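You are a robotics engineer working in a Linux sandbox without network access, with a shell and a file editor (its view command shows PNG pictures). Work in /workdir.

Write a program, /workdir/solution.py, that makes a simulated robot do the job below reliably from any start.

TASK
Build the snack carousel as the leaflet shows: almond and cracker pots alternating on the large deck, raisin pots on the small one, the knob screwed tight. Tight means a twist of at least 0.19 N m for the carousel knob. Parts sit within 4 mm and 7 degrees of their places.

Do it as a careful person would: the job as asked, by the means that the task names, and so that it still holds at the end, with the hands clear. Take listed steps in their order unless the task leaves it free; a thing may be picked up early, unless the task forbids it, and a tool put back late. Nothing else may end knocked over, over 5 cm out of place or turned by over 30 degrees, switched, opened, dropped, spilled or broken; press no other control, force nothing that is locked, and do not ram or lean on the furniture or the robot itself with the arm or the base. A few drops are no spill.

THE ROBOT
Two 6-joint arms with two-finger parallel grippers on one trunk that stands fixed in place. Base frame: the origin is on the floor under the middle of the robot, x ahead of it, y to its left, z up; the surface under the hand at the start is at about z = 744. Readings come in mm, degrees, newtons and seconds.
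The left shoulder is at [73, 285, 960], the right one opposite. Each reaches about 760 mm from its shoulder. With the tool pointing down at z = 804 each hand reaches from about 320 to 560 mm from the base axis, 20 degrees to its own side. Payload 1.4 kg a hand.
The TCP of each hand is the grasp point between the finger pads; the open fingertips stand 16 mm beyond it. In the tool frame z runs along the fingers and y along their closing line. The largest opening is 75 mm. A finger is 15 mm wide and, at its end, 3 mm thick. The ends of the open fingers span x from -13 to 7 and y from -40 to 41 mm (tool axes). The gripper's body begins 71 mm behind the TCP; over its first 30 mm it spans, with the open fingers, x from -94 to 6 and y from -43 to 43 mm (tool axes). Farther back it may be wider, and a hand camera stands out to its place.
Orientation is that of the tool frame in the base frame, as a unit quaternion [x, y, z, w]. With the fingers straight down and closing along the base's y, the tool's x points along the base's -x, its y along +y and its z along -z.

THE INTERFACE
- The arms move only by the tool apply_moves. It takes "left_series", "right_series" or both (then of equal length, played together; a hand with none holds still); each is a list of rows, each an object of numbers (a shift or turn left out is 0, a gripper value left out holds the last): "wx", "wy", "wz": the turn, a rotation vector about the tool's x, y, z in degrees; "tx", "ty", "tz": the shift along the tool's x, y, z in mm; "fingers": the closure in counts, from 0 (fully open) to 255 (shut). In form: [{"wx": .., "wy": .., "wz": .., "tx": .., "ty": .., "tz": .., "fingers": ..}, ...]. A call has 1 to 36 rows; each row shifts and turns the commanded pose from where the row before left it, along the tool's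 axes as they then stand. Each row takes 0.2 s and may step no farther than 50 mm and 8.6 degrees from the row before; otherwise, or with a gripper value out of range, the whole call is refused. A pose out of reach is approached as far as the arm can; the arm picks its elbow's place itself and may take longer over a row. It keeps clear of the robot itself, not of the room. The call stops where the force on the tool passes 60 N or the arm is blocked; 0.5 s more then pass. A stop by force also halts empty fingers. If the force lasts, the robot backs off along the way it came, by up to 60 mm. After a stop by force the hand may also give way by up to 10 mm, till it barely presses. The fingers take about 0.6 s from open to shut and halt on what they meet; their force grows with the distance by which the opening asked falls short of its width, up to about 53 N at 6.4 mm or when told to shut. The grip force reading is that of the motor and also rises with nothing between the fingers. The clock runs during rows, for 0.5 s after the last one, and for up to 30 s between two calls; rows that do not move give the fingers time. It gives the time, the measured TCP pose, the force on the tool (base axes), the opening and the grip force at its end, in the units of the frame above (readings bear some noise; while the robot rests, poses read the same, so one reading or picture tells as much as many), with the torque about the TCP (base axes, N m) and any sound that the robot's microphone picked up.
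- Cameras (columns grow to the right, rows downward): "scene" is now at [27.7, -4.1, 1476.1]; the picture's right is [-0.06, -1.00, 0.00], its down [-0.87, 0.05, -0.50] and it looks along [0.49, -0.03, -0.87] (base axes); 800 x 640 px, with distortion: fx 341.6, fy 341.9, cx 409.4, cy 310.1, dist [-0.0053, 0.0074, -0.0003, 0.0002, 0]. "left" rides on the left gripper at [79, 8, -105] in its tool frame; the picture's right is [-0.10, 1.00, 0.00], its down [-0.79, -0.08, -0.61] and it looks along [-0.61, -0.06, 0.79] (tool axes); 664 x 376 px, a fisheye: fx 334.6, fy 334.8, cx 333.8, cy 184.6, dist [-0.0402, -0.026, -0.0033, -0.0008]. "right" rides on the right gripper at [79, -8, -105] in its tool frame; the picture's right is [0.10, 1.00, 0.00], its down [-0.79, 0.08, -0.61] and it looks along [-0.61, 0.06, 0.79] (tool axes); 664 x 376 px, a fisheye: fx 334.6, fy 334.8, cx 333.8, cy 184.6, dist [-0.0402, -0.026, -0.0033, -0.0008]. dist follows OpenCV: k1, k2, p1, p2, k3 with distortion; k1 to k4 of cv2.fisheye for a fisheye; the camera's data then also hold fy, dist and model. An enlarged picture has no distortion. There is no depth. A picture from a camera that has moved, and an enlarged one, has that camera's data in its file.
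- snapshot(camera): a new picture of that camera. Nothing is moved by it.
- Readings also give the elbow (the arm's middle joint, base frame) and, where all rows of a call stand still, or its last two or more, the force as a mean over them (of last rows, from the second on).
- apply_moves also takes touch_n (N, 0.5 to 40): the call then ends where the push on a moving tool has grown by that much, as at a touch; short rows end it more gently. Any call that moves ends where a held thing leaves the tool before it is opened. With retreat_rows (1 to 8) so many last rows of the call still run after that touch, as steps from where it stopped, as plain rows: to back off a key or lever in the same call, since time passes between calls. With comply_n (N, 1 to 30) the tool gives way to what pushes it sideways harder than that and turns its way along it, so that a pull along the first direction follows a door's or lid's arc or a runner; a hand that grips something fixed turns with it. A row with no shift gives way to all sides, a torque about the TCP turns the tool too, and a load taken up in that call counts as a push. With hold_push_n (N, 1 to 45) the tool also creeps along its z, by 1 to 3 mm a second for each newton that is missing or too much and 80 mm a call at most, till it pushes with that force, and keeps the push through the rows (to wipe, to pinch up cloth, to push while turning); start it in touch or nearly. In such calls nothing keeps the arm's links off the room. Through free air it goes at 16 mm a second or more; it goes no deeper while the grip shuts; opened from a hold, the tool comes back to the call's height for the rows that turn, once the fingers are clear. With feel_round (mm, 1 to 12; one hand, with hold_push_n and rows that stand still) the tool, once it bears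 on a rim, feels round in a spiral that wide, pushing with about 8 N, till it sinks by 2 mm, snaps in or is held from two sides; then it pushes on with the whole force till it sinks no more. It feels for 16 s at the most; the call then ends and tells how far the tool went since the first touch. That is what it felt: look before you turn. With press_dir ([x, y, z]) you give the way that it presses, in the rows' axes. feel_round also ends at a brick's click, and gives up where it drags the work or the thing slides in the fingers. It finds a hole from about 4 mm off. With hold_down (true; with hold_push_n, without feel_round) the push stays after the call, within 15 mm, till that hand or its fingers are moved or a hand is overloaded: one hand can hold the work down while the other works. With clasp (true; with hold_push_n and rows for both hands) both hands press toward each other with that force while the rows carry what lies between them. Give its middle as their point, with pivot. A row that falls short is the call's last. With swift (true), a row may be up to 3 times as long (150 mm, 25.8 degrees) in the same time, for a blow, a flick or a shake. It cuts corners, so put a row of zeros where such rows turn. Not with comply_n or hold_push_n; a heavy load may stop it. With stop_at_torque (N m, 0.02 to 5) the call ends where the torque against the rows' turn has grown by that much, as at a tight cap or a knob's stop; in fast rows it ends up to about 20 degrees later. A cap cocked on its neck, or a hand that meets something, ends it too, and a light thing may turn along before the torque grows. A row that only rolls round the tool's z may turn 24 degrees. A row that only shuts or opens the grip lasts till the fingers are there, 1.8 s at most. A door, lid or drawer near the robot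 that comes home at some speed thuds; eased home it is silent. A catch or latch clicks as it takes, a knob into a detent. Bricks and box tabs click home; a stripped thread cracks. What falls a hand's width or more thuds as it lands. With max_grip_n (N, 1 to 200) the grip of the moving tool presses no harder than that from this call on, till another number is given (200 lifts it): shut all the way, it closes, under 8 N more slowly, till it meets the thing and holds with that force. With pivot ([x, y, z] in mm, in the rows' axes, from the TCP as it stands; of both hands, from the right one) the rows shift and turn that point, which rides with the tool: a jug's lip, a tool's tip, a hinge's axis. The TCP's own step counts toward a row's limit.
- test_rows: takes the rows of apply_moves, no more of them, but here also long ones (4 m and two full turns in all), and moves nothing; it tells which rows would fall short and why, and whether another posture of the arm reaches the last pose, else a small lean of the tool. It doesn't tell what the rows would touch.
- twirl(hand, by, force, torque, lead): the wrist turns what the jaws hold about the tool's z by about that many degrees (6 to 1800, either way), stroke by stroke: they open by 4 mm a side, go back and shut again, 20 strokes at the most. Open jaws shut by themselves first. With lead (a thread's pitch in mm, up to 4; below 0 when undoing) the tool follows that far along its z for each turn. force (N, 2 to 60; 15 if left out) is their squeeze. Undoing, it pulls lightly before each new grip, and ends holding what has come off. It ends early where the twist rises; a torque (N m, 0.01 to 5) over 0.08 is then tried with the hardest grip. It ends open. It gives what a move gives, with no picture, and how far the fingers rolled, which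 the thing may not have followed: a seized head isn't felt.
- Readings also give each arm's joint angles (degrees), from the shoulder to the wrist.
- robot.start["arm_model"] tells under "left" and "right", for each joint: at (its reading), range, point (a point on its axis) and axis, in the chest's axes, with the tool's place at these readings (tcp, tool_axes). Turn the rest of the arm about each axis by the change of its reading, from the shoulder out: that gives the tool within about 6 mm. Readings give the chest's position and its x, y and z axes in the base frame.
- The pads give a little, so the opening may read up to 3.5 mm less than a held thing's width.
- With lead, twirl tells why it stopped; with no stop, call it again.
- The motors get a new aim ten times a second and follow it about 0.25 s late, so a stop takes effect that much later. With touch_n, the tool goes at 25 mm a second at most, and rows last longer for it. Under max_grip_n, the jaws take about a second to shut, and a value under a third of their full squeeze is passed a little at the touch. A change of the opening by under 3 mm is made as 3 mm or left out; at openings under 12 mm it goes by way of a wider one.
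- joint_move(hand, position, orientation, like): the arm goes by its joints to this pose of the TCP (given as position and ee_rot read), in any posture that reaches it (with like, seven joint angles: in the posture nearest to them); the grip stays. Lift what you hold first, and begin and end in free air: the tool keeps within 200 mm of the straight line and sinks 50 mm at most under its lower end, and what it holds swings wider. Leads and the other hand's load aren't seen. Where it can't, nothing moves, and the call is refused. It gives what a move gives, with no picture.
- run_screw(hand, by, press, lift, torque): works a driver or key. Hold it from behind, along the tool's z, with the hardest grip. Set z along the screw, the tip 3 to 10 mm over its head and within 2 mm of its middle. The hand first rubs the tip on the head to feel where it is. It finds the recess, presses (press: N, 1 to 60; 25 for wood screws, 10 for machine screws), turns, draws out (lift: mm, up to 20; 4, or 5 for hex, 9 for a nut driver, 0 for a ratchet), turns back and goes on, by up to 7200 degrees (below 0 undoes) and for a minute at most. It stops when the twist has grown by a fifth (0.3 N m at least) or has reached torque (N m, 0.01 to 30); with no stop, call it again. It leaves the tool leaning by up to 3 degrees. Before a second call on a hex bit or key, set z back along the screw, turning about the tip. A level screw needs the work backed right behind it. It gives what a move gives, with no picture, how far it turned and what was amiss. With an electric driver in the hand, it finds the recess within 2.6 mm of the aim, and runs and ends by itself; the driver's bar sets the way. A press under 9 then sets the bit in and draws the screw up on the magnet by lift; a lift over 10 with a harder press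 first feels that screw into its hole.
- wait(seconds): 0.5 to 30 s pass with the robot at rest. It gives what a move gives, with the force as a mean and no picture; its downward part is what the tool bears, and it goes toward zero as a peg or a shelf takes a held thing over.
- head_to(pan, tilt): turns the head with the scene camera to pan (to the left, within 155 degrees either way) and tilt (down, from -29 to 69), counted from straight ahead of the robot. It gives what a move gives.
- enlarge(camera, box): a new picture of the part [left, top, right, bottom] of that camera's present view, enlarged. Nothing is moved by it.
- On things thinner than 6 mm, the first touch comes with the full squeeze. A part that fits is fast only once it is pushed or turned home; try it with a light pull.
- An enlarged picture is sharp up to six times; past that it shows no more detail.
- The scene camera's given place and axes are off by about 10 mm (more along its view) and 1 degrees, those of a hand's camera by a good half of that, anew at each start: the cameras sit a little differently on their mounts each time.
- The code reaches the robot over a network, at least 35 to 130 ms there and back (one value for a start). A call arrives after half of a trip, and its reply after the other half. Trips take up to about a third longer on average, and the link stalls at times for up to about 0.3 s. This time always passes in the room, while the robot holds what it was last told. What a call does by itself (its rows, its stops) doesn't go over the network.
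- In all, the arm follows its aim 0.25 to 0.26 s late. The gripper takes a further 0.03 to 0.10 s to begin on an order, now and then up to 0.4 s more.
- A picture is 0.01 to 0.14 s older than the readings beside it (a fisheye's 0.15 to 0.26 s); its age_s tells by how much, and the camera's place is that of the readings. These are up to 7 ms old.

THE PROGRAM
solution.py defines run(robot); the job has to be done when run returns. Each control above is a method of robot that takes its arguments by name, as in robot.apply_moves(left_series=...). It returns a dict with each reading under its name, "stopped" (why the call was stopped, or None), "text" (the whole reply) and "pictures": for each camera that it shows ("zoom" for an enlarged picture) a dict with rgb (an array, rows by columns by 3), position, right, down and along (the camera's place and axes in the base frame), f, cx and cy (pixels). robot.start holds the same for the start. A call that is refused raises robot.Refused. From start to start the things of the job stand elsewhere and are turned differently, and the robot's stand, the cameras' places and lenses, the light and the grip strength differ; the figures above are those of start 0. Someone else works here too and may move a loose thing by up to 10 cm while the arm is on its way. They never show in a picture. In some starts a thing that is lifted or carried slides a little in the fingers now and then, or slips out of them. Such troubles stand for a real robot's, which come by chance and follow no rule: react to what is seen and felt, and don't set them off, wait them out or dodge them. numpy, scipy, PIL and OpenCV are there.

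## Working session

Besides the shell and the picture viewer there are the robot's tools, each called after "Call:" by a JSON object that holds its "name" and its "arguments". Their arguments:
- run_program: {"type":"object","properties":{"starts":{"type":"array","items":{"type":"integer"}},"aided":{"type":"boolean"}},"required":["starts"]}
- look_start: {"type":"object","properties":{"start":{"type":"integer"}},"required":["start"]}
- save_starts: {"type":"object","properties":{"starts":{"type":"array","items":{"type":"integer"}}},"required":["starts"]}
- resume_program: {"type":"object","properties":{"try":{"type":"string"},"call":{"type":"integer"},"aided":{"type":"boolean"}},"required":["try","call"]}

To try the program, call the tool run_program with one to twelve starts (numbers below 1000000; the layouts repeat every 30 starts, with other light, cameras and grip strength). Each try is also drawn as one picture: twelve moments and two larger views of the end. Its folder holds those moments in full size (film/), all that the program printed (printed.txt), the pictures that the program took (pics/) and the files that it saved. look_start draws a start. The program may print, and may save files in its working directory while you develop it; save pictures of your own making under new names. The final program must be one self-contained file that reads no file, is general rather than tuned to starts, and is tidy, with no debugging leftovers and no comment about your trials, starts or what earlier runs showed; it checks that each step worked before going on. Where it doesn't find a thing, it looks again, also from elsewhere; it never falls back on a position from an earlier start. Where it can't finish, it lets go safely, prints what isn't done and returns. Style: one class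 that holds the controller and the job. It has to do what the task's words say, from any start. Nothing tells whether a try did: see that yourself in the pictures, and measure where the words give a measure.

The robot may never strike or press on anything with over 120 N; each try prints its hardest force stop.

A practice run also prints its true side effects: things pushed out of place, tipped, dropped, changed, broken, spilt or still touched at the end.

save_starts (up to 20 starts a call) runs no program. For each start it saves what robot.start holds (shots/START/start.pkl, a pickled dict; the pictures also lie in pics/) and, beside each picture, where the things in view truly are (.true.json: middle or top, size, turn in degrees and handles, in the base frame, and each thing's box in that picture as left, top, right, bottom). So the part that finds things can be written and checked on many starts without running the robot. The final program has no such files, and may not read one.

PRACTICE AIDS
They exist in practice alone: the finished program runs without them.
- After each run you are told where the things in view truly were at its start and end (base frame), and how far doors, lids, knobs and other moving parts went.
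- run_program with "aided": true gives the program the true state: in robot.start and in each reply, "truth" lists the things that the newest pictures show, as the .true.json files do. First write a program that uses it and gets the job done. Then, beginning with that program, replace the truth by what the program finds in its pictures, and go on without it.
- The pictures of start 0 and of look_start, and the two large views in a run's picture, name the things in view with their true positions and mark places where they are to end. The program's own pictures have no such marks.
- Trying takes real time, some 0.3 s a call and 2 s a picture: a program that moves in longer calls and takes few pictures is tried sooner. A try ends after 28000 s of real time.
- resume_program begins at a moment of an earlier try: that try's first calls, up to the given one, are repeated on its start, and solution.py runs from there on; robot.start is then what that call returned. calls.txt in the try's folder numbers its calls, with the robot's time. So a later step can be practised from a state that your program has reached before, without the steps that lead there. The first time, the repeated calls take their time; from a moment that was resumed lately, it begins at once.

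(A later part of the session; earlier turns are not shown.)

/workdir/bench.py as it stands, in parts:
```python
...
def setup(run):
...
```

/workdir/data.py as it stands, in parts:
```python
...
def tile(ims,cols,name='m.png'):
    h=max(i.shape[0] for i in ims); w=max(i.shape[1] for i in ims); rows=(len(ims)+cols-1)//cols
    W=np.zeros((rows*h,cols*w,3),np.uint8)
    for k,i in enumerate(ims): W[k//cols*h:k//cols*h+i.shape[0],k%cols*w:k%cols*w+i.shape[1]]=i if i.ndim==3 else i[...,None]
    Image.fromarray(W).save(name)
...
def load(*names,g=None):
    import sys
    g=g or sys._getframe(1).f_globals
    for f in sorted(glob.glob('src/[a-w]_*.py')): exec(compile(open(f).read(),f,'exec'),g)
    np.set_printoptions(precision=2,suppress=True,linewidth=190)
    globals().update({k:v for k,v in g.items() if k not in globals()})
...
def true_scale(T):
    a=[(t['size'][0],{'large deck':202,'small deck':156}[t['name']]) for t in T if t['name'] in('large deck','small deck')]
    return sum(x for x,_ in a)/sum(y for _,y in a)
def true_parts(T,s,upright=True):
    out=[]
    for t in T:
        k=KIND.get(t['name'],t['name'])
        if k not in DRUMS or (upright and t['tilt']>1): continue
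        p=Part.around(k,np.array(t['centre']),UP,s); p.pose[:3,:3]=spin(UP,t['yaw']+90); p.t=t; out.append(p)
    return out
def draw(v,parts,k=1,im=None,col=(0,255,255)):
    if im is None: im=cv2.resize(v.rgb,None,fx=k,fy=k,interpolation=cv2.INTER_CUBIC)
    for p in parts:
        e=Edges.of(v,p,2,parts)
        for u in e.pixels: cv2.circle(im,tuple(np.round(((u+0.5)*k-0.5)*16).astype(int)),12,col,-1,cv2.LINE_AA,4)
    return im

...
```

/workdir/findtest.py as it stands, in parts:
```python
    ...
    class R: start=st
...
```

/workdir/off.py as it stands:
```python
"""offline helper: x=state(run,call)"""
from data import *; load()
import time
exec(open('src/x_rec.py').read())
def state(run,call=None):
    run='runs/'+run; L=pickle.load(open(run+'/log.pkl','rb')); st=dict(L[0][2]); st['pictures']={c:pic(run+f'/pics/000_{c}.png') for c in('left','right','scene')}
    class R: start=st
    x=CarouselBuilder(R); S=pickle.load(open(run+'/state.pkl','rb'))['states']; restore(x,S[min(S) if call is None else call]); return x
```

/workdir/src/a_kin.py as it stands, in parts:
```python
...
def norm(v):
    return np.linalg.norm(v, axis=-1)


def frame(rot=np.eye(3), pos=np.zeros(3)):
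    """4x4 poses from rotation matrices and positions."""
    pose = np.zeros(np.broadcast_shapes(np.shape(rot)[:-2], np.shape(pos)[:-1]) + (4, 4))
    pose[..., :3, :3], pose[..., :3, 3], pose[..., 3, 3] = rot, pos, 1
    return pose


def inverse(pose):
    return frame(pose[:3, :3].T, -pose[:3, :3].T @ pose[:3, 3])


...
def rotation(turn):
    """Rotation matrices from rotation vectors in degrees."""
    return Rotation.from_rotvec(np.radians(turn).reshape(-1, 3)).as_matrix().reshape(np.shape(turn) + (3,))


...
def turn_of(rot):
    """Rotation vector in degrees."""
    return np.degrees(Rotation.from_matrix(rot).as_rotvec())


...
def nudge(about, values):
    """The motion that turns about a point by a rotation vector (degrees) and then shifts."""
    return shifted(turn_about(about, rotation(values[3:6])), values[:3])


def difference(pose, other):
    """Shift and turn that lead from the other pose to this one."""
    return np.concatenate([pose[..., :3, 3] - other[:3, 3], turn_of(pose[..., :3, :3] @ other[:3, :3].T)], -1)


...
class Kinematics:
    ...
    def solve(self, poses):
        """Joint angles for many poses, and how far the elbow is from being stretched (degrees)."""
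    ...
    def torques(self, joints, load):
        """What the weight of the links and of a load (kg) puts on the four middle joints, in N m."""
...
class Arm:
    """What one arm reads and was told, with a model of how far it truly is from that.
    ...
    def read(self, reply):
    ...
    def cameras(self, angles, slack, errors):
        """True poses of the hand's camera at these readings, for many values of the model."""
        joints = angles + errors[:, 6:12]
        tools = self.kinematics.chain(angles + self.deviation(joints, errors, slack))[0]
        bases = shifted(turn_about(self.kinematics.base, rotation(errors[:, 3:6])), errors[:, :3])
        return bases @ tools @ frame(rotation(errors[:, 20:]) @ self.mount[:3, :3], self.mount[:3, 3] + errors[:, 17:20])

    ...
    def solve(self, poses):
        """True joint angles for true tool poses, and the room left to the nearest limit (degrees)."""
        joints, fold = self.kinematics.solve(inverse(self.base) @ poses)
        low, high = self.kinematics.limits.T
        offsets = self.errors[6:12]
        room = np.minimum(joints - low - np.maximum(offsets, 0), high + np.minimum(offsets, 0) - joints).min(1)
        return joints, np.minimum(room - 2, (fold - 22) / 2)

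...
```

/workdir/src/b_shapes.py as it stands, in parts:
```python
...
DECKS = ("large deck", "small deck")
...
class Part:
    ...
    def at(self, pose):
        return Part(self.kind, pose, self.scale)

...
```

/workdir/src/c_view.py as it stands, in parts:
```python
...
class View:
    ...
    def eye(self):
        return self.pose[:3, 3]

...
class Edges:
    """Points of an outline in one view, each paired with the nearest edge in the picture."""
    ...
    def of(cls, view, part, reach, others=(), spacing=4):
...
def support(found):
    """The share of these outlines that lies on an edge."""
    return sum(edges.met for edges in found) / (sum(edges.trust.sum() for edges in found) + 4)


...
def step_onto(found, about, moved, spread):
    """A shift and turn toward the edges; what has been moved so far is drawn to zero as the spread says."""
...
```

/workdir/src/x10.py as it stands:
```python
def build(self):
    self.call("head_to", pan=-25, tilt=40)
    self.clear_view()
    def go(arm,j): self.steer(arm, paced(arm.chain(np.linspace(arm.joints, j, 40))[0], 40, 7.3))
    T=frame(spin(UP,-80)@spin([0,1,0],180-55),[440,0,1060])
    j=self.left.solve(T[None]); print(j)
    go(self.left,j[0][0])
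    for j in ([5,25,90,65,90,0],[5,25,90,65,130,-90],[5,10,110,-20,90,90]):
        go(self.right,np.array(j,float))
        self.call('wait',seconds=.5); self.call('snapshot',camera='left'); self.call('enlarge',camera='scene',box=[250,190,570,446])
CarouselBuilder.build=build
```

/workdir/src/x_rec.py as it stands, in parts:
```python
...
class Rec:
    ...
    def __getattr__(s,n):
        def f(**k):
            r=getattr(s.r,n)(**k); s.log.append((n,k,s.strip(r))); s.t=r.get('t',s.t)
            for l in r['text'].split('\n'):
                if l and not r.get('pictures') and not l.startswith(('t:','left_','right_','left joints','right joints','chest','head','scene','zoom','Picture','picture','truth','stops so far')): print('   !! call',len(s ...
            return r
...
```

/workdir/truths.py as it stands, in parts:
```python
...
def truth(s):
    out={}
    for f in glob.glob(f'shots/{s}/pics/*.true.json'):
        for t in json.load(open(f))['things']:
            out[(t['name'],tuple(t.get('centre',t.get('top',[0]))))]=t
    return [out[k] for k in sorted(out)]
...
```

View /workdir/m.png

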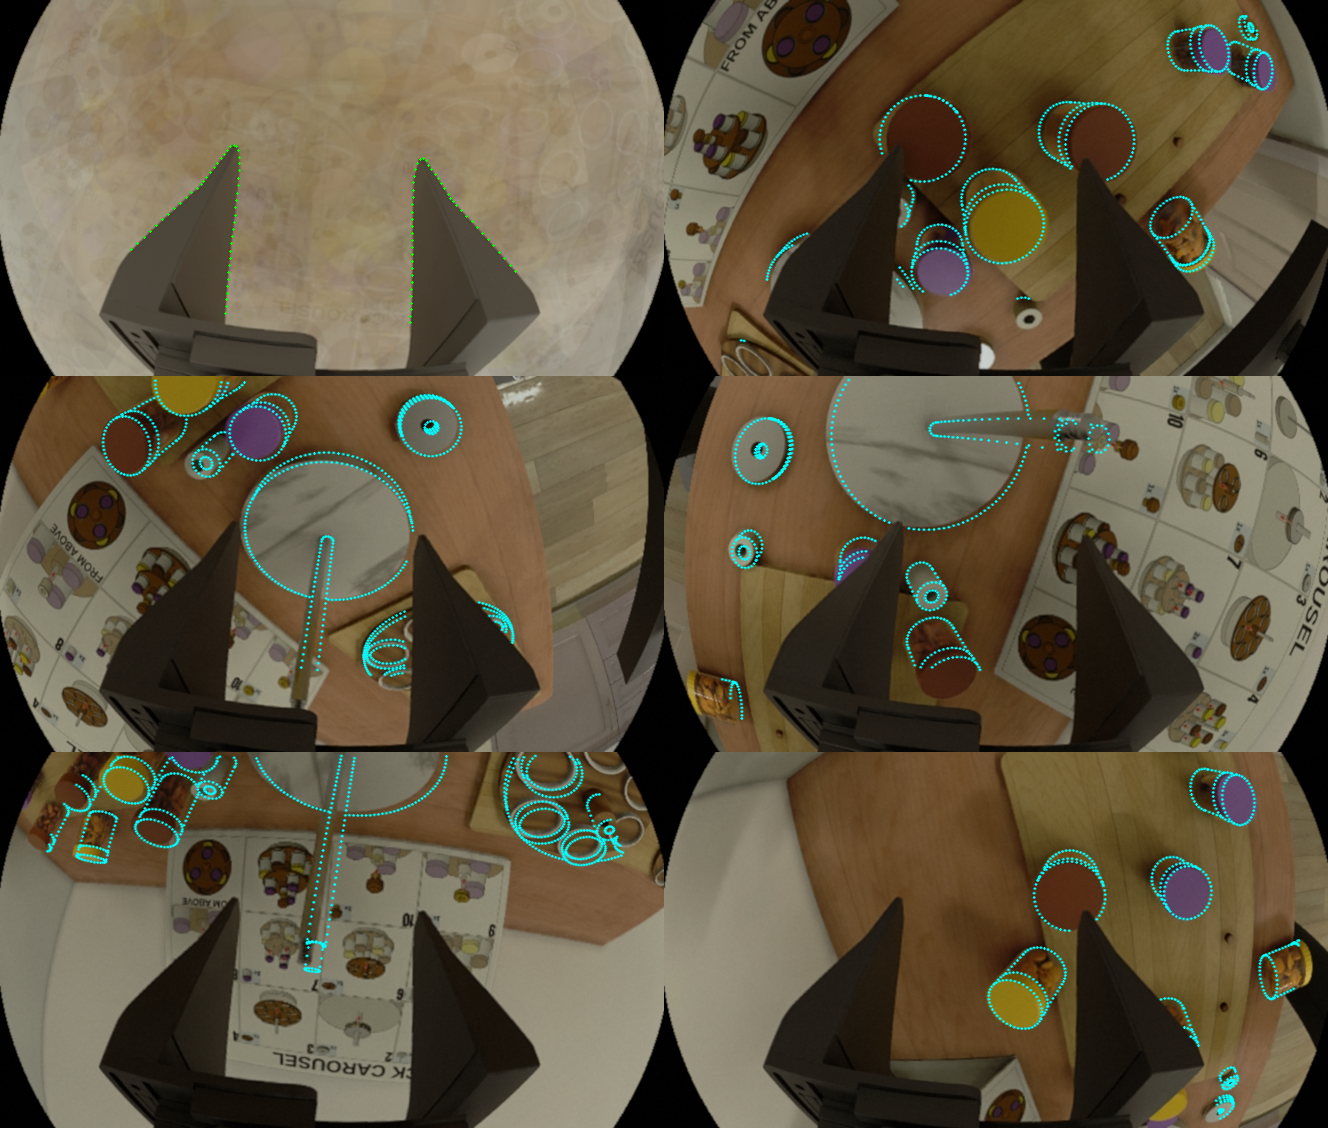

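Call:
{"name": "save_starts", "arguments": {"starts": [83,70,80]}}

```text
shots/83: start.pkl, pics/000_scene.true.json, pics/000_right.true.json, pics/000_left.true.json
shots/70: start.pkl, pics/000_scene.true.json, pics/000_right.true.json, pics/000_left.true.json
shots/80: start.pkl, pics/000_scene.true.json, pics/000_right.true.json, pics/000_left.true.json
```

```bash
cd /workdir && export OMP_NUM_THREADS=1 OPENBLAS_NUM_THREADS=1 && cat truths.py; for s in 60 70 80 83; do python3 -c "
import json
for c in('left','right','scene'):
    d=json.load(open('runs/021_start$s/pics/000_%s.json'%c)); print(c,[d.get(k) for k in('f','fy','cx','cy','dist')])"; done
```

```text
import json,sys,glob
def truth(s):
    out={}
    for f in glob.glob(f'shots/{s}/pics/*.true.json'):
        for t in json.load(open(f))['things']:
            out[(t['name'],tuple(t.get('centre',t.get('top',[0]))))]=t
    return [out[k] for k in sorted(out)]
if __name__=='__main__':
    for s in sys.argv[1:]:
        print('--',s)
        for t in truth(s):
            print({k:v for k,v in t.items() if k!='box'}.values())
left [334.6, 334.8, 333.8, 184.6, [-0.0402, -0.026, -0.0033, -0.0008]]
right [334.6, 334.8, 333.8, 184.6, [-0.0402, -0.026, -0.0033, -0.0008]]
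scene [317.3, 317.6, 409.4, 310.1, [-0.0053, 0.0074, -0.0003, 0.0002, 0]]
left [334.6, 334.8, 333.8, 184.6, [-0.0402, -0.026, -0.0033, -0.0008]]
right [334.6, 334.8, 333.8, 184.6, [-0.0402, -0.026, -0.0033, -0.0008]]
scene [351.6, 351.9, 409.4, 310.1, [-0.0053, 0.0074, -0.0003, 0.0002, 0]]
left [334.6, 334.8, 333.8, 184.6, [-0.0402, -0.026, -0.0033, -0.0008]]
right [334.6, 334.8, 333.8, 184.6, [-0.0402, -0.026, -0.0033, -0.0008]]
scene [314.9, 315.2, 409.4, 310.1, [-0.0053, 0.0074, -0.0003, 0.0002, 0]]
left [334.6, 334.8, 333.8, 184.6, [-0.0402, -0.026, -0.0033, -0.0008]]
right [334.6, 334.8, 333.8, 184.6, [-0.0402, -0.026, -0.0033, -0.0008]]
scene [343.2, 343.6, 409.4, 310.1, [-0.0053, 0.0074, -0.0003, 0.0002, 0]]
```

```bash
cd /workdir && export OMP_NUM_THREADS=1 OPENBLAS_NUM_THREADS=1 && cat > t.py <<'E'
from bench import *
from scipy.optimize import least_squares
out={}
for s in (83,70,80):
    x,V,_=setup('021_start%d'%s); S=x.scene; T=truth(s); sc=true_scale(T); TP=true_parts(T,sc)
    P=[(min([p for p in S.loose if p.kind==t.kind],key=lambda p:norm(p.middle-t.middle)),t) for t in TP if t.kind!='foot']
    P=[(p,t) for p,t in P if norm(p.middle-t.middle)<40]
    A=np.array([p.middle for p,t in P]); B=np.array([t.middle for p,t in P]); R=Rotation.align_vectors(A-A.mean(0),B-B.mean(0))[0].as_matrix(); G=frame(R,A.mean(0)-R@B.mean(0))
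    print(s,sc,S.scale,'spread ratio',norm(A-A.mean(0)).mean()/norm(B-B.mean(0)).mean(), turn_of(R))
    TP=[t.at(G@t.pose) for p,t in P]
    for (p,_),t in zip(P,TP):
        if t.kind in DECKS: t.pose[:3,:3]=p.pose[:3,:3]
    own=[v for v in V if v.carrier is x.right][:24]
    for k in (0.99,1,1.01):
        res=[]
        for v in own:
            v=copy.copy(v); v.focal=v.focal*k
            for reach in (7,6,5,4,3,2,2,1.5):
                E=[Edges.of(v,p,reach,TP) for p in TP]; v.pose=nudge(v.eye,-step_onto(E,v.eye,np.zeros(6),[10,10,10,2,2,2]))@v.pose
            res.append((support(E),v,sum(e.trust.sum() for e in E)))
        print(k,'%.3f'%np.mean([r[0] for r in res]),np.round([r[0] for r in res],2).tolist())
        if k==1: out[s]=[(v.angles,v.slack,v.pose,q,n) for q,v,n in res]
pickle.dump(out,open('fits4.pkl','wb'))
E
python3 t.py
```

```text
83 0.9860335195530726 0.9954544828637693 spread ratio 1.0106127934352032 [-0.1  0.3 -0.1]
0.99 0.761 [0.71, 0.53, 0.75, 0.75, 0.76, 0.76, 0.81, 0.8, 0.66, 0.8, 0.81, 0.79, 0.83, 0.76, 0.8, 0.72, 0.71, 0.84, 0.74, 0.82, 0.76, 0.81, 0.81, 0.75]
1 0.787 [0.77, 0.81, 0.76, 0.77, 0.79, 0.81, 0.81, 0.81, 0.64, 0.81, 0.84, 0.78, 0.83, 0.76, 0.8, 0.71, 0.73, 0.83, 0.8, 0.82, 0.82, 0.81, 0.81, 0.78]
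1.01 0.779 [0.78, 0.8, 0.76, 0.77, 0.78, 0.79, 0.82, 0.79, 0.63, 0.81, 0.83, 0.76, 0.83, 0.76, 0.78, 0.7, 0.74, 0.83, 0.76, 0.82, 0.77, 0.8, 0.81, 0.78]
70 0.9608938547486033 0.9517614521157857 spread ratio 0.9965573644295689 [-0.   0.   0.1]
0.99 0.764 [0.89, 0.78, 0.77, 0.76, 0.79, 0.72, 0.83, 0.79, 0.52, 0.56, 0.84, 0.74, 0.82, 0.75, 0.83, 0.83]
1 0.802 [0.89, 0.78, 0.76, 0.76, 0.81, 0.73, 0.83, 0.79, 0.81, 0.82, 0.85, 0.74, 0.82, 0.77, 0.85, 0.82]
1.01 0.797 [0.89, 0.77, 0.77, 0.75, 0.8, 0.73, 0.83, 0.79, 0.8, 0.81, 0.84, 0.74, 0.82, 0.76, 0.85, 0.82]
80 1.0837988826815643 1.0751377823564383 spread ratio 0.9955816348101353 [0.  0.1 0.1]
0.99 0.765 [0.71, 0.8, 0.76, 0.68, 0.82, 0.82, 0.73, 0.67, 0.73, 0.83, 0.75, 0.73, 0.77, 0.77, 0.75, 0.82, 0.87, 0.79, 0.73, 0.78, 0.74, 0.72, 0.8, 0.77]
1 0.778 [0.72, 0.8, 0.77, 0.75, 0.82, 0.83, 0.75, 0.72, 0.72, 0.84, 0.77, 0.76, 0.77, 0.81, 0.79, 0.82, 0.87, 0.77, 0.74, 0.79, 0.74, 0.78, 0.8, 0.75]
1.01 0.771 [0.72, 0.79, 0.76, 0.72, 0.81, 0.82, 0.76, 0.71, 0.71, 0.83, 0.75, 0.75, 0.76, 0.83, 0.78, 0.82, 0.87, 0.76, 0.72, 0.78, 0.73, 0.75, 0.79, 0.77]
```

```bash
cd /workdir && export OMP_NUM_THREADS=1 OPENBLAS_NUM_THREADS=1 && cat > t.py <<'E'
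from off import *
from scipy.optimize import least_squares
np.set_printoptions(precision=2)
out=pickle.load(open('fits4.pkl','rb'))
for s in (83,70,80):
    x=state('021_start%d'%s); a=x.right; D=[d for d in out[s] if d[3]>.7 and d[4]>100]
    ahead=frame(pos=[0,0,250])
    def res(e,w=1):
        return np.array([difference(a.cameras(q,sl,e[None])[0]@ahead,P@ahead) for q,sl,P,_,_ in D])*w
    f=least_squares(lambda e:np.r_[res(e,np.array([2,2,1.5,5,5,5])).ravel(),(e-Arm.TYPICAL)/Arm.SPREAD],a.errors,loss='soft_l1')
    print(s,len(D),'ekf',res(a.errors).std(0),'batch',res(f.x).std(0)); print(a.errors); print(f.x)
    if s==83:
        for d,r in zip(D,res(f.x)): print(d[0].round(),r)
E
python3 t.py
```

```text
83 22 ekf [2.76 2.02 1.5  0.49 0.88 0.25] batch [2.87 1.04 1.19 0.39 0.85 0.25]
[-1.12  7.16  0.95  0.13 -0.99  0.19 -0.32  1.97 -0.44  5.36  1.03 -2.52  0.04 -0.28  0.68  0.3  -0.18  1.81  0.62 -1.86  0.14 -0.31 -0.15]
[ 4.89  6.24 -2.11  0.29 -1.07  0.11  0.22  0.16  0.63  4.75  1.28 -2.43  0.12 -0.21  0.64  1.06 -0.15 -0.33  0.36 -1.12 -0.   -0.05 -0.07]
[  35.   48.   69.   59.  113. -101.] [-0.35 -0.23 -1.05 -0.39  0.05 -0.05]
[ -0.  31.  90.  49. 115. -92.] [ 0.6   0.16 -1.09 -0.08  1.2   0.3 ]
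[  5.  57.  41.  69. 107. -65.] [ 7.69  1.03 -0.71 -0.04  0.72 -0.01]
[ 42.  55.  42.  75.  92. -10.] [ 5.64  0.08  0.71 -0.07 -0.47  0.01]
[ 4. 33. 73. 83. 85. 10.] [-1.85 -0.28  0.21  0.34 -0.03  0.15]
[43. 45. 59. 78. 86. 59.] [-0.94 -0.49 -0.15 -0.06  0.14 -0.01]
[ 28.  36.  88.  25.  76. 101.] [-1.46  2.81 -0.02 -1.03 -0.6   0.24]
[ -8.  45.  54.  72.  71. 114.] [ 2.06 -0.29 -1.05 -0.01  0.35  0.06]
[43. 33. 87. 23. 87.  1.] [-0.55  0.04 -0.75 -0.37  0.35 -0.02]
[ 52.  49.  49.  58. 117.  49.] [ 0.42 -2.11 -0.85 -0.16  0.14 -0.1 ]
[ 61.  22. 101.  46. 107. -93.] [-0.2   0.17 -0.09  0.29 -0.21  0.03]
[ 33.  54.  49.  64. 103. -86.] [ 3.08  0.7   0.31  0.13  0.14 -0.17]
[ -5.  56.  48.  71. 110. -85.] [ 5.85 -0.58  3.41  1.17 -1.14 -0.61]
[ 42.  27.  95.  52. 102. -31.] [-0.43  0.41  0.09  0.12  0.11  0.11]
[ 30.  51.  52.  71.  96. -22.] [ 2.16  0.93 -0.04 -0.1   0.02  0.08]
[ -6.  48.  62.  67. 118. -15.] [-0.51  0.31  3.15 -0.22 -2.54 -0.46]
[39. 33. 79. 59. 83. 46.] [0.07 0.04 0.48 0.16 0.05 0.01]
[ 25.  18. 104.  26.  69. 108.] [ 0.99  0.19  0.8  -0.42 -0.2  -0.17]
[  35.   36.   63.   66.  108. -109.] [-0.85 -0.89  0.76 -0.19  0.1   0.03]
[  14.   20.   88.   38.  102. -108.] [-0.05 -2.61  0.28  0.09  0.86 -0.08]
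[ -5.  25.  72.  77. 111. -98.] [-6.16 -0.56 -1.55  0.14 -2.17 -0.8 ]
[ 51.  23. 105.  30. 112. -79.] [-0.34  0.21  0.08 -0.34 -0.54 -0.05]
70 16 ekf [2.07 1.22 2.26 0.27 0.39 0.12] batch [1.81 0.69 1.88 0.25 0.28 0.07]
[-2.56  2.55  8.22 -0.24 -1.02  0.03 -0.36 -1.46  2.01 -5.83 -1.62 -2.24  0.13  0.15 -0.09  0.85 -0.08 -0.94  1.12 -1.12  0.27 -0.12 -0.22]
[-5.97  1.63 15.43  0.08 -0.99 -0.08 -0.16  0.33  1.62 -6.31 -1.43 -2.32  0.08  0.06  0.35  1.3  -0.12 -0.01  0.32 -1.13 -0.04 -0.   -0.07]
80 22 ekf [1.   0.9  1.51 0.27 0.28 0.15] batch [0.9  0.85 1.5  0.22 0.27 0.14]
[-5.93  1.68  4.44 -0.47 -0.26 -0.28 -0.44 -1.7   1.06 -3.26 -3.33  0.84  0.12 -0.05  0.23  0.56 -0.08 -0.09 -0.04 -1.61  0.03 -0.18  0.02]
[-8.7  -0.59  7.41 -0.18 -0.73 -0.21 -0.45 -0.26  0.43 -3.31 -3.35  0.9   0.07 -0.03  0.34  1.   -0.09 -0.2   0.04 -0.99  0.05 -0.03 -0.  ]
```

```bash
cd /workdir && export OMP_NUM_THREADS=1 OPENBLAS_NUM_THREADS=1 && cat > t.py <<'E'
from off import *
from scipy.optimize import least_squares
np.set_printoptions(precision=2)
out=pickle.load(open('fits4.pkl','rb'))
for s in (83,70,80):
    x=state('021_start%d'%s); a=x.right; D=[d for d in out[s] if d[3]>.7 and d[4]>100]
    L=pickle.load(open('runs/021_start%d/log.pkl'%s,'rb')); hist=[]
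    for n,(name,k,r) in enumerate(L[:150]):
        if name=='apply_moves' and 'right_series' in k:
            a.read(r); T=a.reading; P=[T]
            for row in k['right_series'][::-1]:
                T=T@inverse(frame(rotation(np.array([row[c] for c in('wx','wy','wz')])),[row[c] for c in('tx','ty','tz')])); P.append(T)
            J=a.kinematics.solve(np.array(P[::-1]))[0]; sl=np.zeros(6)
            for d in np.diff(J,axis=0): sl=np.clip(sl+d/.5,-1,1)
            hist.append((a.angles,sl))
    SL=[min(hist,key=lambda h:norm(h[0]-d[0]))[1] for d in D]
    TQ=[a.kinematics.torques((d[0]+a.errors[6:12])[None],0)[0] for d in D]
    def res(e,extra,w=1):
        o=[]
        for (q,sl,P,_,_),ex in zip(D,extra):
            ahead=frame(pos=[0,0,min(350,(P[2,3]-780)/-P[2,2])]); o.append(difference(a.cameras(q+e[23]*ex,sl,e[None,:23])[0]@ahead,P@ahead))
        return np.array(o)*w
    I=np.eye(6)
    for name,extra in [('none',[0*I[0]]*len(D))]+[('slack%d'%j,[I[j]*v[j] for v in SL]) for j in range(1,6)]+[('sign%d %.2f'%(j,o),[I[j]*np.tanh((t[j-1]-o)/.03) for t in TQ]) for j in(3,4) for o in (0,.1,.2)]:
        f=least_squares(lambda e:np.r_[res(e,extra,np.array([2,2,1,2,2,4])).ravel(),(e[:23]-Arm.TYPICAL)/Arm.SPREAD],np.r_[a.errors,0],loss='soft_l1',max_nfev=12)
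        print(s,name,'%.1f %.2f'%(f.cost,f.x[23]),res(f.x,extra).std(0))
        if name=='none' and s==83:
            for d,r,v,t in zip(D,res(f.x,extra),SL,TQ): print(d[0].round(),r.round(1),v.round(),t[2:],int(d[4]))
E
python3 t.py
```

```text
83 none 119.8 0.00 [2.44 1.   1.23 0.45 0.85 0.25]
[  35.   48.   69.   59.  113. -101.] [-0.4 -0.2 -1.2 -0.3  0.  -0. ] [ 1.  1. -1. -1.  1. -1.] [-0.07 -0.34] 387
[ -0.  31.  90.  49. 115. -92.] [ 0.6  0.1 -1.3  0.1  1.2  0.3] [-1. -1.  1. -1.  1.  1.] [ 0.09 -0.36] 153
[  5.  57.  41.  69. 107. -65.] [ 7.4  1.2 -1.3  0.1  0.7  0. ] [ 1.  1. -1.  1. -1.  1.] [ 0.15 -0.27] 239
[ 42.  55.  42.  75.  92. -10.] [ 5.7 -0.1  0.3 -0.2 -0.6 -0. ] [ 1. -1.  1. -1. -1.  1.] [-0.02 -0.05] 429
[ 4. 33. 73. 83. 85. 10.] [-1.9 -0.   0.2  0.3 -0.   0.1] [-1. -1.  1.  1. -1.  1.] [-0.53  0.05] 500
[43. 45. 59. 78. 86. 59.] [-1.2 -0.6 -0.4 -0.3  0.1 -0. ] [ 1.  1. -1. -1.  1.  1.] [-0.31  0.09] 772
[ 28.  36.  88.  25.  76. 101.] [-1.3  2.9  0.2 -1.2 -0.5  0.2] [ 1.  1. -1. -1.  1.  1.] [0.69 0.2 ] 261
[ -8.  45.  54.  72.  71. 114.] [ 1.8 -0.2 -1.4  0.1  0.5  0.1] [-1.  1. -1.  1. -1.  1.] [0.11 0.27] 239
[43. 33. 87. 23. 87.  1.] [-0.5  0.  -1.5 -0.5  0.2 -0.1] [ 1.  1.  1. -1.  1.  1.] [0.81 0.02] 664
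[ 52.  49.  49.  58. 117.  49.] [ 0.3 -2.2 -1.1 -0.3  0.  -0.1] [-1.  1. -1.  1.  0. -1.] [ 0.44 -0.27] 481
[ 61.  22. 101.  46. 107. -93.] [ 0.   0.3  0.2  0.2 -0.3  0. ] [ 1. -1.  1. -1. -1. -1.] [ 0.13 -0.28] 570
[ 33.  54.  49.  64. 103. -86.] [ 3.1  0.6  0.1  0.2  0.1 -0.2] [-1. -1.  1. -1. -1.  1.] [ 0.19 -0.23] 252
[ -5.  56.  48.  71. 110. -85.] [ 5.4 -0.8  2.5  1.4 -1.2 -0.6] [-1.  1. -1.  1.  1.  1.] [-0.06 -0.31] 146
[ 42.  27.  95.  52. 102. -31.] [-0.4  0.3  0.3  0.1  0.   0.1] [ 1.  1. -1.  1. -1.  1.] [-0.07 -0.19] 325
[ 30.  51.  52.  71.  96. -22.] [ 2.1  0.7 -0.3 -0.1 -0.1  0.1] [-1.  1. -1.  1. -1.  1.] [-0.08 -0.11] 443
[ -6.  48.  62.  67. 118. -15.] [-0.2  0.2  2.7 -0.1 -2.6 -0.5] [-1. -1.  1. -1.  1.  1.] [-0.14 -0.35] 162
[39. 33. 79. 59. 83. 46.] [ 0.   0.2  0.6 -0.  -0.  -0. ] [ 1. -1.  1. -1. -1.  1.] [0.03 0.12] 891
[ 25.  18. 104.  26.  69. 108.] [ 1.4 -0.1  1.6 -0.5 -0.1 -0.2] [-1. -1.  1. -1. -1.  1.] [0.68 0.27] 334
[  35.   36.   63.   66.  108. -109.] [-0.7 -0.8  1.  -0.1  0.1  0. ] [ 1.  1. -1.  1.  1. -1.] [ 0.22 -0.28] 553
[  14.   20.   88.   38.  102. -108.] [-0.6 -2.2  1.   0.2  0.8 -0.1] [-1. -1.  1. -1. -1.  1.] [ 0.79 -0.19] 281
[ -5.  25.  72.  77. 111. -98.] [-1.7 -0.1 -2.1  0.4 -2.2 -0.8] [-1.  1. -1.  1.  1.  1.] [-0.04 -0.32] 118
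[ 51.  23. 105.  30. 112. -79.] [-0.2  0.3  0.5 -0.4 -0.6 -0. ] [ 1. -1.  1. -1.  1.  1.] [ 0.39 -0.32] 331
83 slack1 115.9 -0.09 [2.42 1.   1.12 0.46 0.86 0.25]
83 slack2 118.2 0.05 [2.44 1.02 1.18 0.46 0.85 0.25]
83 slack3 119.6 0.00 [2.45 0.98 1.24 0.47 0.85 0.25]
83 slack4 119.4 0.03 [2.42 0.97 1.24 0.48 0.85 0.25]
83 slack5 119.6 0.00 [2.45 0.98 1.24 0.47 0.85 0.25]
83 sign3 0.00 118.1 0.08 [2.37 1.01 1.26 0.47 0.88 0.25]
83 sign3 0.10 119.6 0.02 [2.44 0.99 1.24 0.47 0.85 0.25]
83 sign3 0.20 111.6 -0.28 [2.09 1.03 1.25 0.44 0.87 0.25]
83 sign4 0.00 119.0 0.09 [2.38 0.97 1.25 0.47 0.85 0.25]
83 sign4 0.10 119.6 0.02 [2.45 0.98 1.24 0.47 0.85 0.25]
83 sign4 0.20 119.2 -0.06 [2.44 0.97 1.23 0.46 0.85 0.25]
70 none 62.5 0.00 [1.71 0.76 1.86 0.27 0.3  0.07]
70 slack1 63.3 0.04 [1.67 0.82 1.8  0.27 0.33 0.07]
70 slack2 62.4 0.02 [1.7  0.77 1.86 0.26 0.3  0.07]
70 slack3 61.7 -0.06 [1.72 0.75 1.85 0.25 0.3  0.07]
70 slack4 61.4 -0.09 [1.73 0.7  1.84 0.27 0.3  0.07]
70 slack5 62.3 0.07 [1.7  0.76 1.87 0.27 0.3  0.08]
70 sign3 0.00 58.0 0.24 [1.61 0.73 1.84 0.25 0.31 0.07]
70 sign3 0.10 61.1 0.16 [1.68 0.73 1.85 0.25 0.31 0.07]
70 sign3 0.20 61.2 0.15 [1.69 0.73 1.85 0.25 0.31 0.07]
70 sign4 0.00 62.4 0.03 [1.7  0.76 1.86 0.27 0.31 0.07]
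70 sign4 0.10 62.2 0.07 [1.69 0.75 1.87 0.27 0.31 0.07]
70 sign4 0.20 62.4 -0.03 [1.71 0.76 1.85 0.26 0.3  0.07]
80 none 54.5 0.00 [0.85 0.77 1.53 0.25 0.3  0.15]
80 slack1 53.7 0.03 [0.87 0.77 1.42 0.25 0.3  0.15]
80 slack2 54.5 0.01 [0.85 0.77 1.54 0.25 0.3  0.15]
80 slack3 53.9 -0.04 [0.82 0.81 1.52 0.25 0.29 0.15]
80 slack4 53.6 -0.07 [0.86 0.75 1.52 0.25 0.29 0.15]
80 slack5 54.5 0.02 [0.86 0.78 1.53 0.25 0.3  0.14]
80 sign3 0.00 54.3 0.04 [0.82 0.8  1.54 0.25 0.29 0.15]
80 sign3 0.10 54.5 0.02 [0.85 0.78 1.54 0.25 0.3  0.15]
80 sign3 0.20 54.5 -0.01 [0.85 0.78 1.53 0.25 0.3  0.15]
80 sign4 0.00 53.7 0.11 [0.89 0.71 1.54 0.25 0.3  0.14]
80 sign4 0.10 54.5 0.00 [0.85 0.77 1.53 0.25 0.3  0.15]
80 sign4 0.20 53.3 -0.08 [0.83 0.79 1.52 0.24 0.29 0.14]
```

```bash
cd /workdir && export OMP_NUM_THREADS=1 OPENBLAS_NUM_THREADS=1 && cat > t.py <<'E'
from off import *
from scipy.optimize import least_squares
np.set_printoptions(precision=2)
out=pickle.load(open('fits4.pkl','rb'))
for s in (83,70,80):
    x=state('021_start%d'%s); a=x.right; D=[d for d in out[s] if d[3]>.7 and d[4]>200]
    L=pickle.load(open('runs/021_start%d/log.pkl'%s,'rb')); K=a.kinematics; print(K.upper,K.fore,K.bend,K.link,K.wrist_in_tool); m0=Arm('right',x.robot.start).mount; E=[]
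    for n,(name,k,r) in enumerate(L[:140]):
        if 'right_position' in r: b=a.reading; a.read(r)
        if name=='snapshot' and k['camera']=='right':
            E.append(np.r_[a.angles-np.delete(L[n-1][2]['right_joint angles'],2),(a.reading@m0)[:3,3]-r['pictures']['right']['position'],np.subtract(L[n-1][2]['right_position'],L[n-2][2]['right_position'])])
    print(np.abs(E).max(0))
    def res(e,extra,w=1):
        o=[]
        for (q,sl,P,_,_),ex in zip(D,extra):
            ahead=frame(pos=[0,0,min(350,(P[2,3]-780)/-P[2,2])]); o.append(difference(a.cameras(q+e[23:]@ex,sl,e[None,:23])[0]@ahead,P@ahead))
        return np.array(o)*w
    I=np.eye(6); Q=np.radians([d[0] for d in D])
    def harm(j,k):
        f=np.c_[np.sin(k*Q[:,j]),np.cos(k*Q[:,j])]; return (f-f.mean(0))[:,:,None]*I[j]
    t=''
    for j in range(6):
      for k in (2,5,10):
        extra=harm(j,k)
        f=least_squares(lambda e:np.r_[res(e,extra,np.array([2,2,1,2,2,4])).ravel(),(e[:23]-Arm.TYPICAL)/Arm.SPREAD,e[23:]/2],np.r_[a.errors,0,0],loss='soft_l1',max_nfev=8)
        t+=' j%d k%d %.0f %s'%(j,k,f.cost,f.x[23:])
      t+='\n'
    print(t)
E
python3 t.py
```

```text
263.9895641876776 252.22489964315577 0.2400578286231624 73.99025774027189 [ -44.03    0.01 -166.35]
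[0.06 0.06 0.06 0.04 0.02 0.02 0.57 0.49 0.56 0.9  1.1  2.  ]
 j0 k2 91 [-0.08  0.14] j0 k5 93 [0.03 0.05] j0 k10 93 [ 0.05 -0.02]
 j1 k2 92 [-0.61  0.17] j1 k5 91 [0.21 0.18] j1 k10 91 [-0.09 -0.08]
 j2 k2 87 [-0.31  0.49] j2 k5 86 [ 0.01 -0.18] j2 k10 93 [0.05 0.04]
 j3 k2 94 [0.   0.01] j3 k5 93 [0.03 0.15] j3 k10 89 [-0.15  0.21]
 j4 k2 94 [ 0.02 -0.02] j4 k5 94 [-0.    0.08] j4 k10 91 [0.18 0.1 ]
 j5 k2 94 [-0.05 -0.05] j5 k5 92 [ 0.17 -0.15] j5 k10 92 [-0.01  0.19]

264.02586994459455 252.1771401217803 0.24046414328536125 74.06672494402903 [ -43.94    0.01 -166.25]
[0.04 0.05 0.04 0.05 0.03 0.02 0.72 0.67 1.15 0.8  1.4  1.2 ]
 j0 k2 39 [ 0.13 -0.01] j0 k5 36 [ 0.15 -0.04] j0 k10 38 [-0.05  0.09]
 j1 k2 39 [ 0.25 -0.28] j1 k5 38 [-0.13 -0.02] j1 k10 43 [-0.06 -0.02]
 j2 k2 37 [ 0.08 -0.26] j2 k5 38 [0.05 0.07] j2 k10 36 [-0.08  0.05]
 j3 k2 38 [0.37 0.03] j3 k5 40 [-0.05  0.01] j3 k10 36 [0.07 0.25]
 j4 k2 38 [-0.02 -0.4 ] j4 k5 38 [0.09 0.03] j4 k10 38 [ 0.06 -0.13]
 j5 k2 39 [ 0.03 -0.04] j5 k5 38 [0.01 0.09] j5 k10 39 [ 0.06 -0.02]

264.01852207752387 252.2143731035169 0.240297149544329 74.04099682762816 [ -43.93    0.06 -166.29]
[0.08 0.08 0.05 0.09 0.03 0.02 0.58 0.64 0.44 1.1  1.3  1.9 ]
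 j0 k2 32 [0.08 0.04] j0 k5 32 [0.02 0.01] j0 k10 32 [0.   0.02]
 j1 k2 31 [-0.11 -0.27] j1 k5 38 [0.14 0.14] j1 k10 32 [-0.03 -0.03]
 j2 k2 32 [0.01 0.08] j2 k5 34 [-0.08 -0.01] j2 k10 36 [ 0.01 -0.08]
 j3 k2 31 [ 0.08 -0.34] j3 k5 31 [-0.04  0.11] j3 k10 44 [-0.06 -0.07]
 j4 k2 32 [0.14 0.03] j4 k5 31 [0.04 0.14] j4 k10 28 [ 0.08 -0.14]
 j5 k2 31 [-0.04  0.11] j5 k5 31 [0.02 0.13] j5 k10 32 [ 0.08 -0.05]
```

```bash
cd /workdir && export OMP_NUM_THREADS=1 OPENBLAS_NUM_THREADS=1 && cat > t.py <<'E'
from bench import *
s=83
x,V,_=setup('021_start%d'%s); S=x.scene; T=truth(s); sc=true_scale(T); TP=true_parts(T,sc)
print([(t['name'],t['centre'],t['tilt']) for t in T])
P=[(min([p for p in S.loose if p.kind==t.kind],key=lambda p:norm(p.middle-t.middle)),t) for t in TP if t.kind!='foot']
P=[(p,t) for p,t in P if norm(p.middle-t.middle)<40]
A=np.array([p.middle for p,t in P]); B=np.array([t.middle for p,t in P]); R=Rotation.align_vectors(A-A.mean(0),B-B.mean(0))[0].as_matrix(); G=frame(R,A.mean(0)-R@B.mean(0))
TP=[t.at(G@t.pose) for p,t in P]
for (p,_),t in zip(P,TP): print(p.kind,p.middle-t.middle)
own=[v for v in V if v.carrier is x.right][:24]; F=pickle.load(open('fits4.pkl','rb'))[s]; ims=[]
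for i in (2,3,4,5):
    v=own[i]; v.pose=F[i][2]; ims.append(draw(v,TP))
tile(ims,2)
E
python3 t.py
```

```text
[('almond pot', [479.0, -178.0, 776.0], 0), ('almond pot', [546.0, -97.0, 776.0], 0), ('almond pot', [557.0, -328.0, 776.0], 0), ('brass collar', [442.0, -441.0, 751.0], 0), ('carousel knob', [524.0, -499.0, 757.0], 180), ('cracker pot', [331.0, -218.0, 761.0], 90), ('cracker pot', [475.0, -101.0, 776.0], 0), ('cracker pot', [604.0, -246.0, 772.0], 16), ('large deck', [447.0, 297.0, 766.0], 0), ('long spacer', [523.0, -44.0, 757.0], 0), ('raisin pot', [417.0, -385.0, 769.0], 0), ('raisin pot', [468.0, -43.0, 760.0], 0), ('raisin pot', [470.0, -317.0, 769.0], 0), ('short spacer', [370.0, -55.0, 746.0], 0), ('small deck', [430.0, 539.0, 764.0], 0), ('thrust bearing', [363.0, 19.0, 744.0], 0)]
almond pot [-0.4 -0.3  0.6]
almond pot [ 0.6 -0.4  1. ]
almond pot [ 1.1 -2.8  0.9]
collar [-0.6 -3.7  0.1]
cracker pot [0.  0.5 0.6]
large deck [0.5 4.4 0. ]
long spacer [-2.   0.2 -3. ]
raisin pot [ 2.  -5.5 -1.3]
raisin pot [0.  1.5 0.6]
raisin pot [-0.1 -2.6  0.5]
short spacer [-1.1  1.1  0.4]
small deck [0.2 5.9 0.2]
bearing [-0.3  1.6 -0.5]
```

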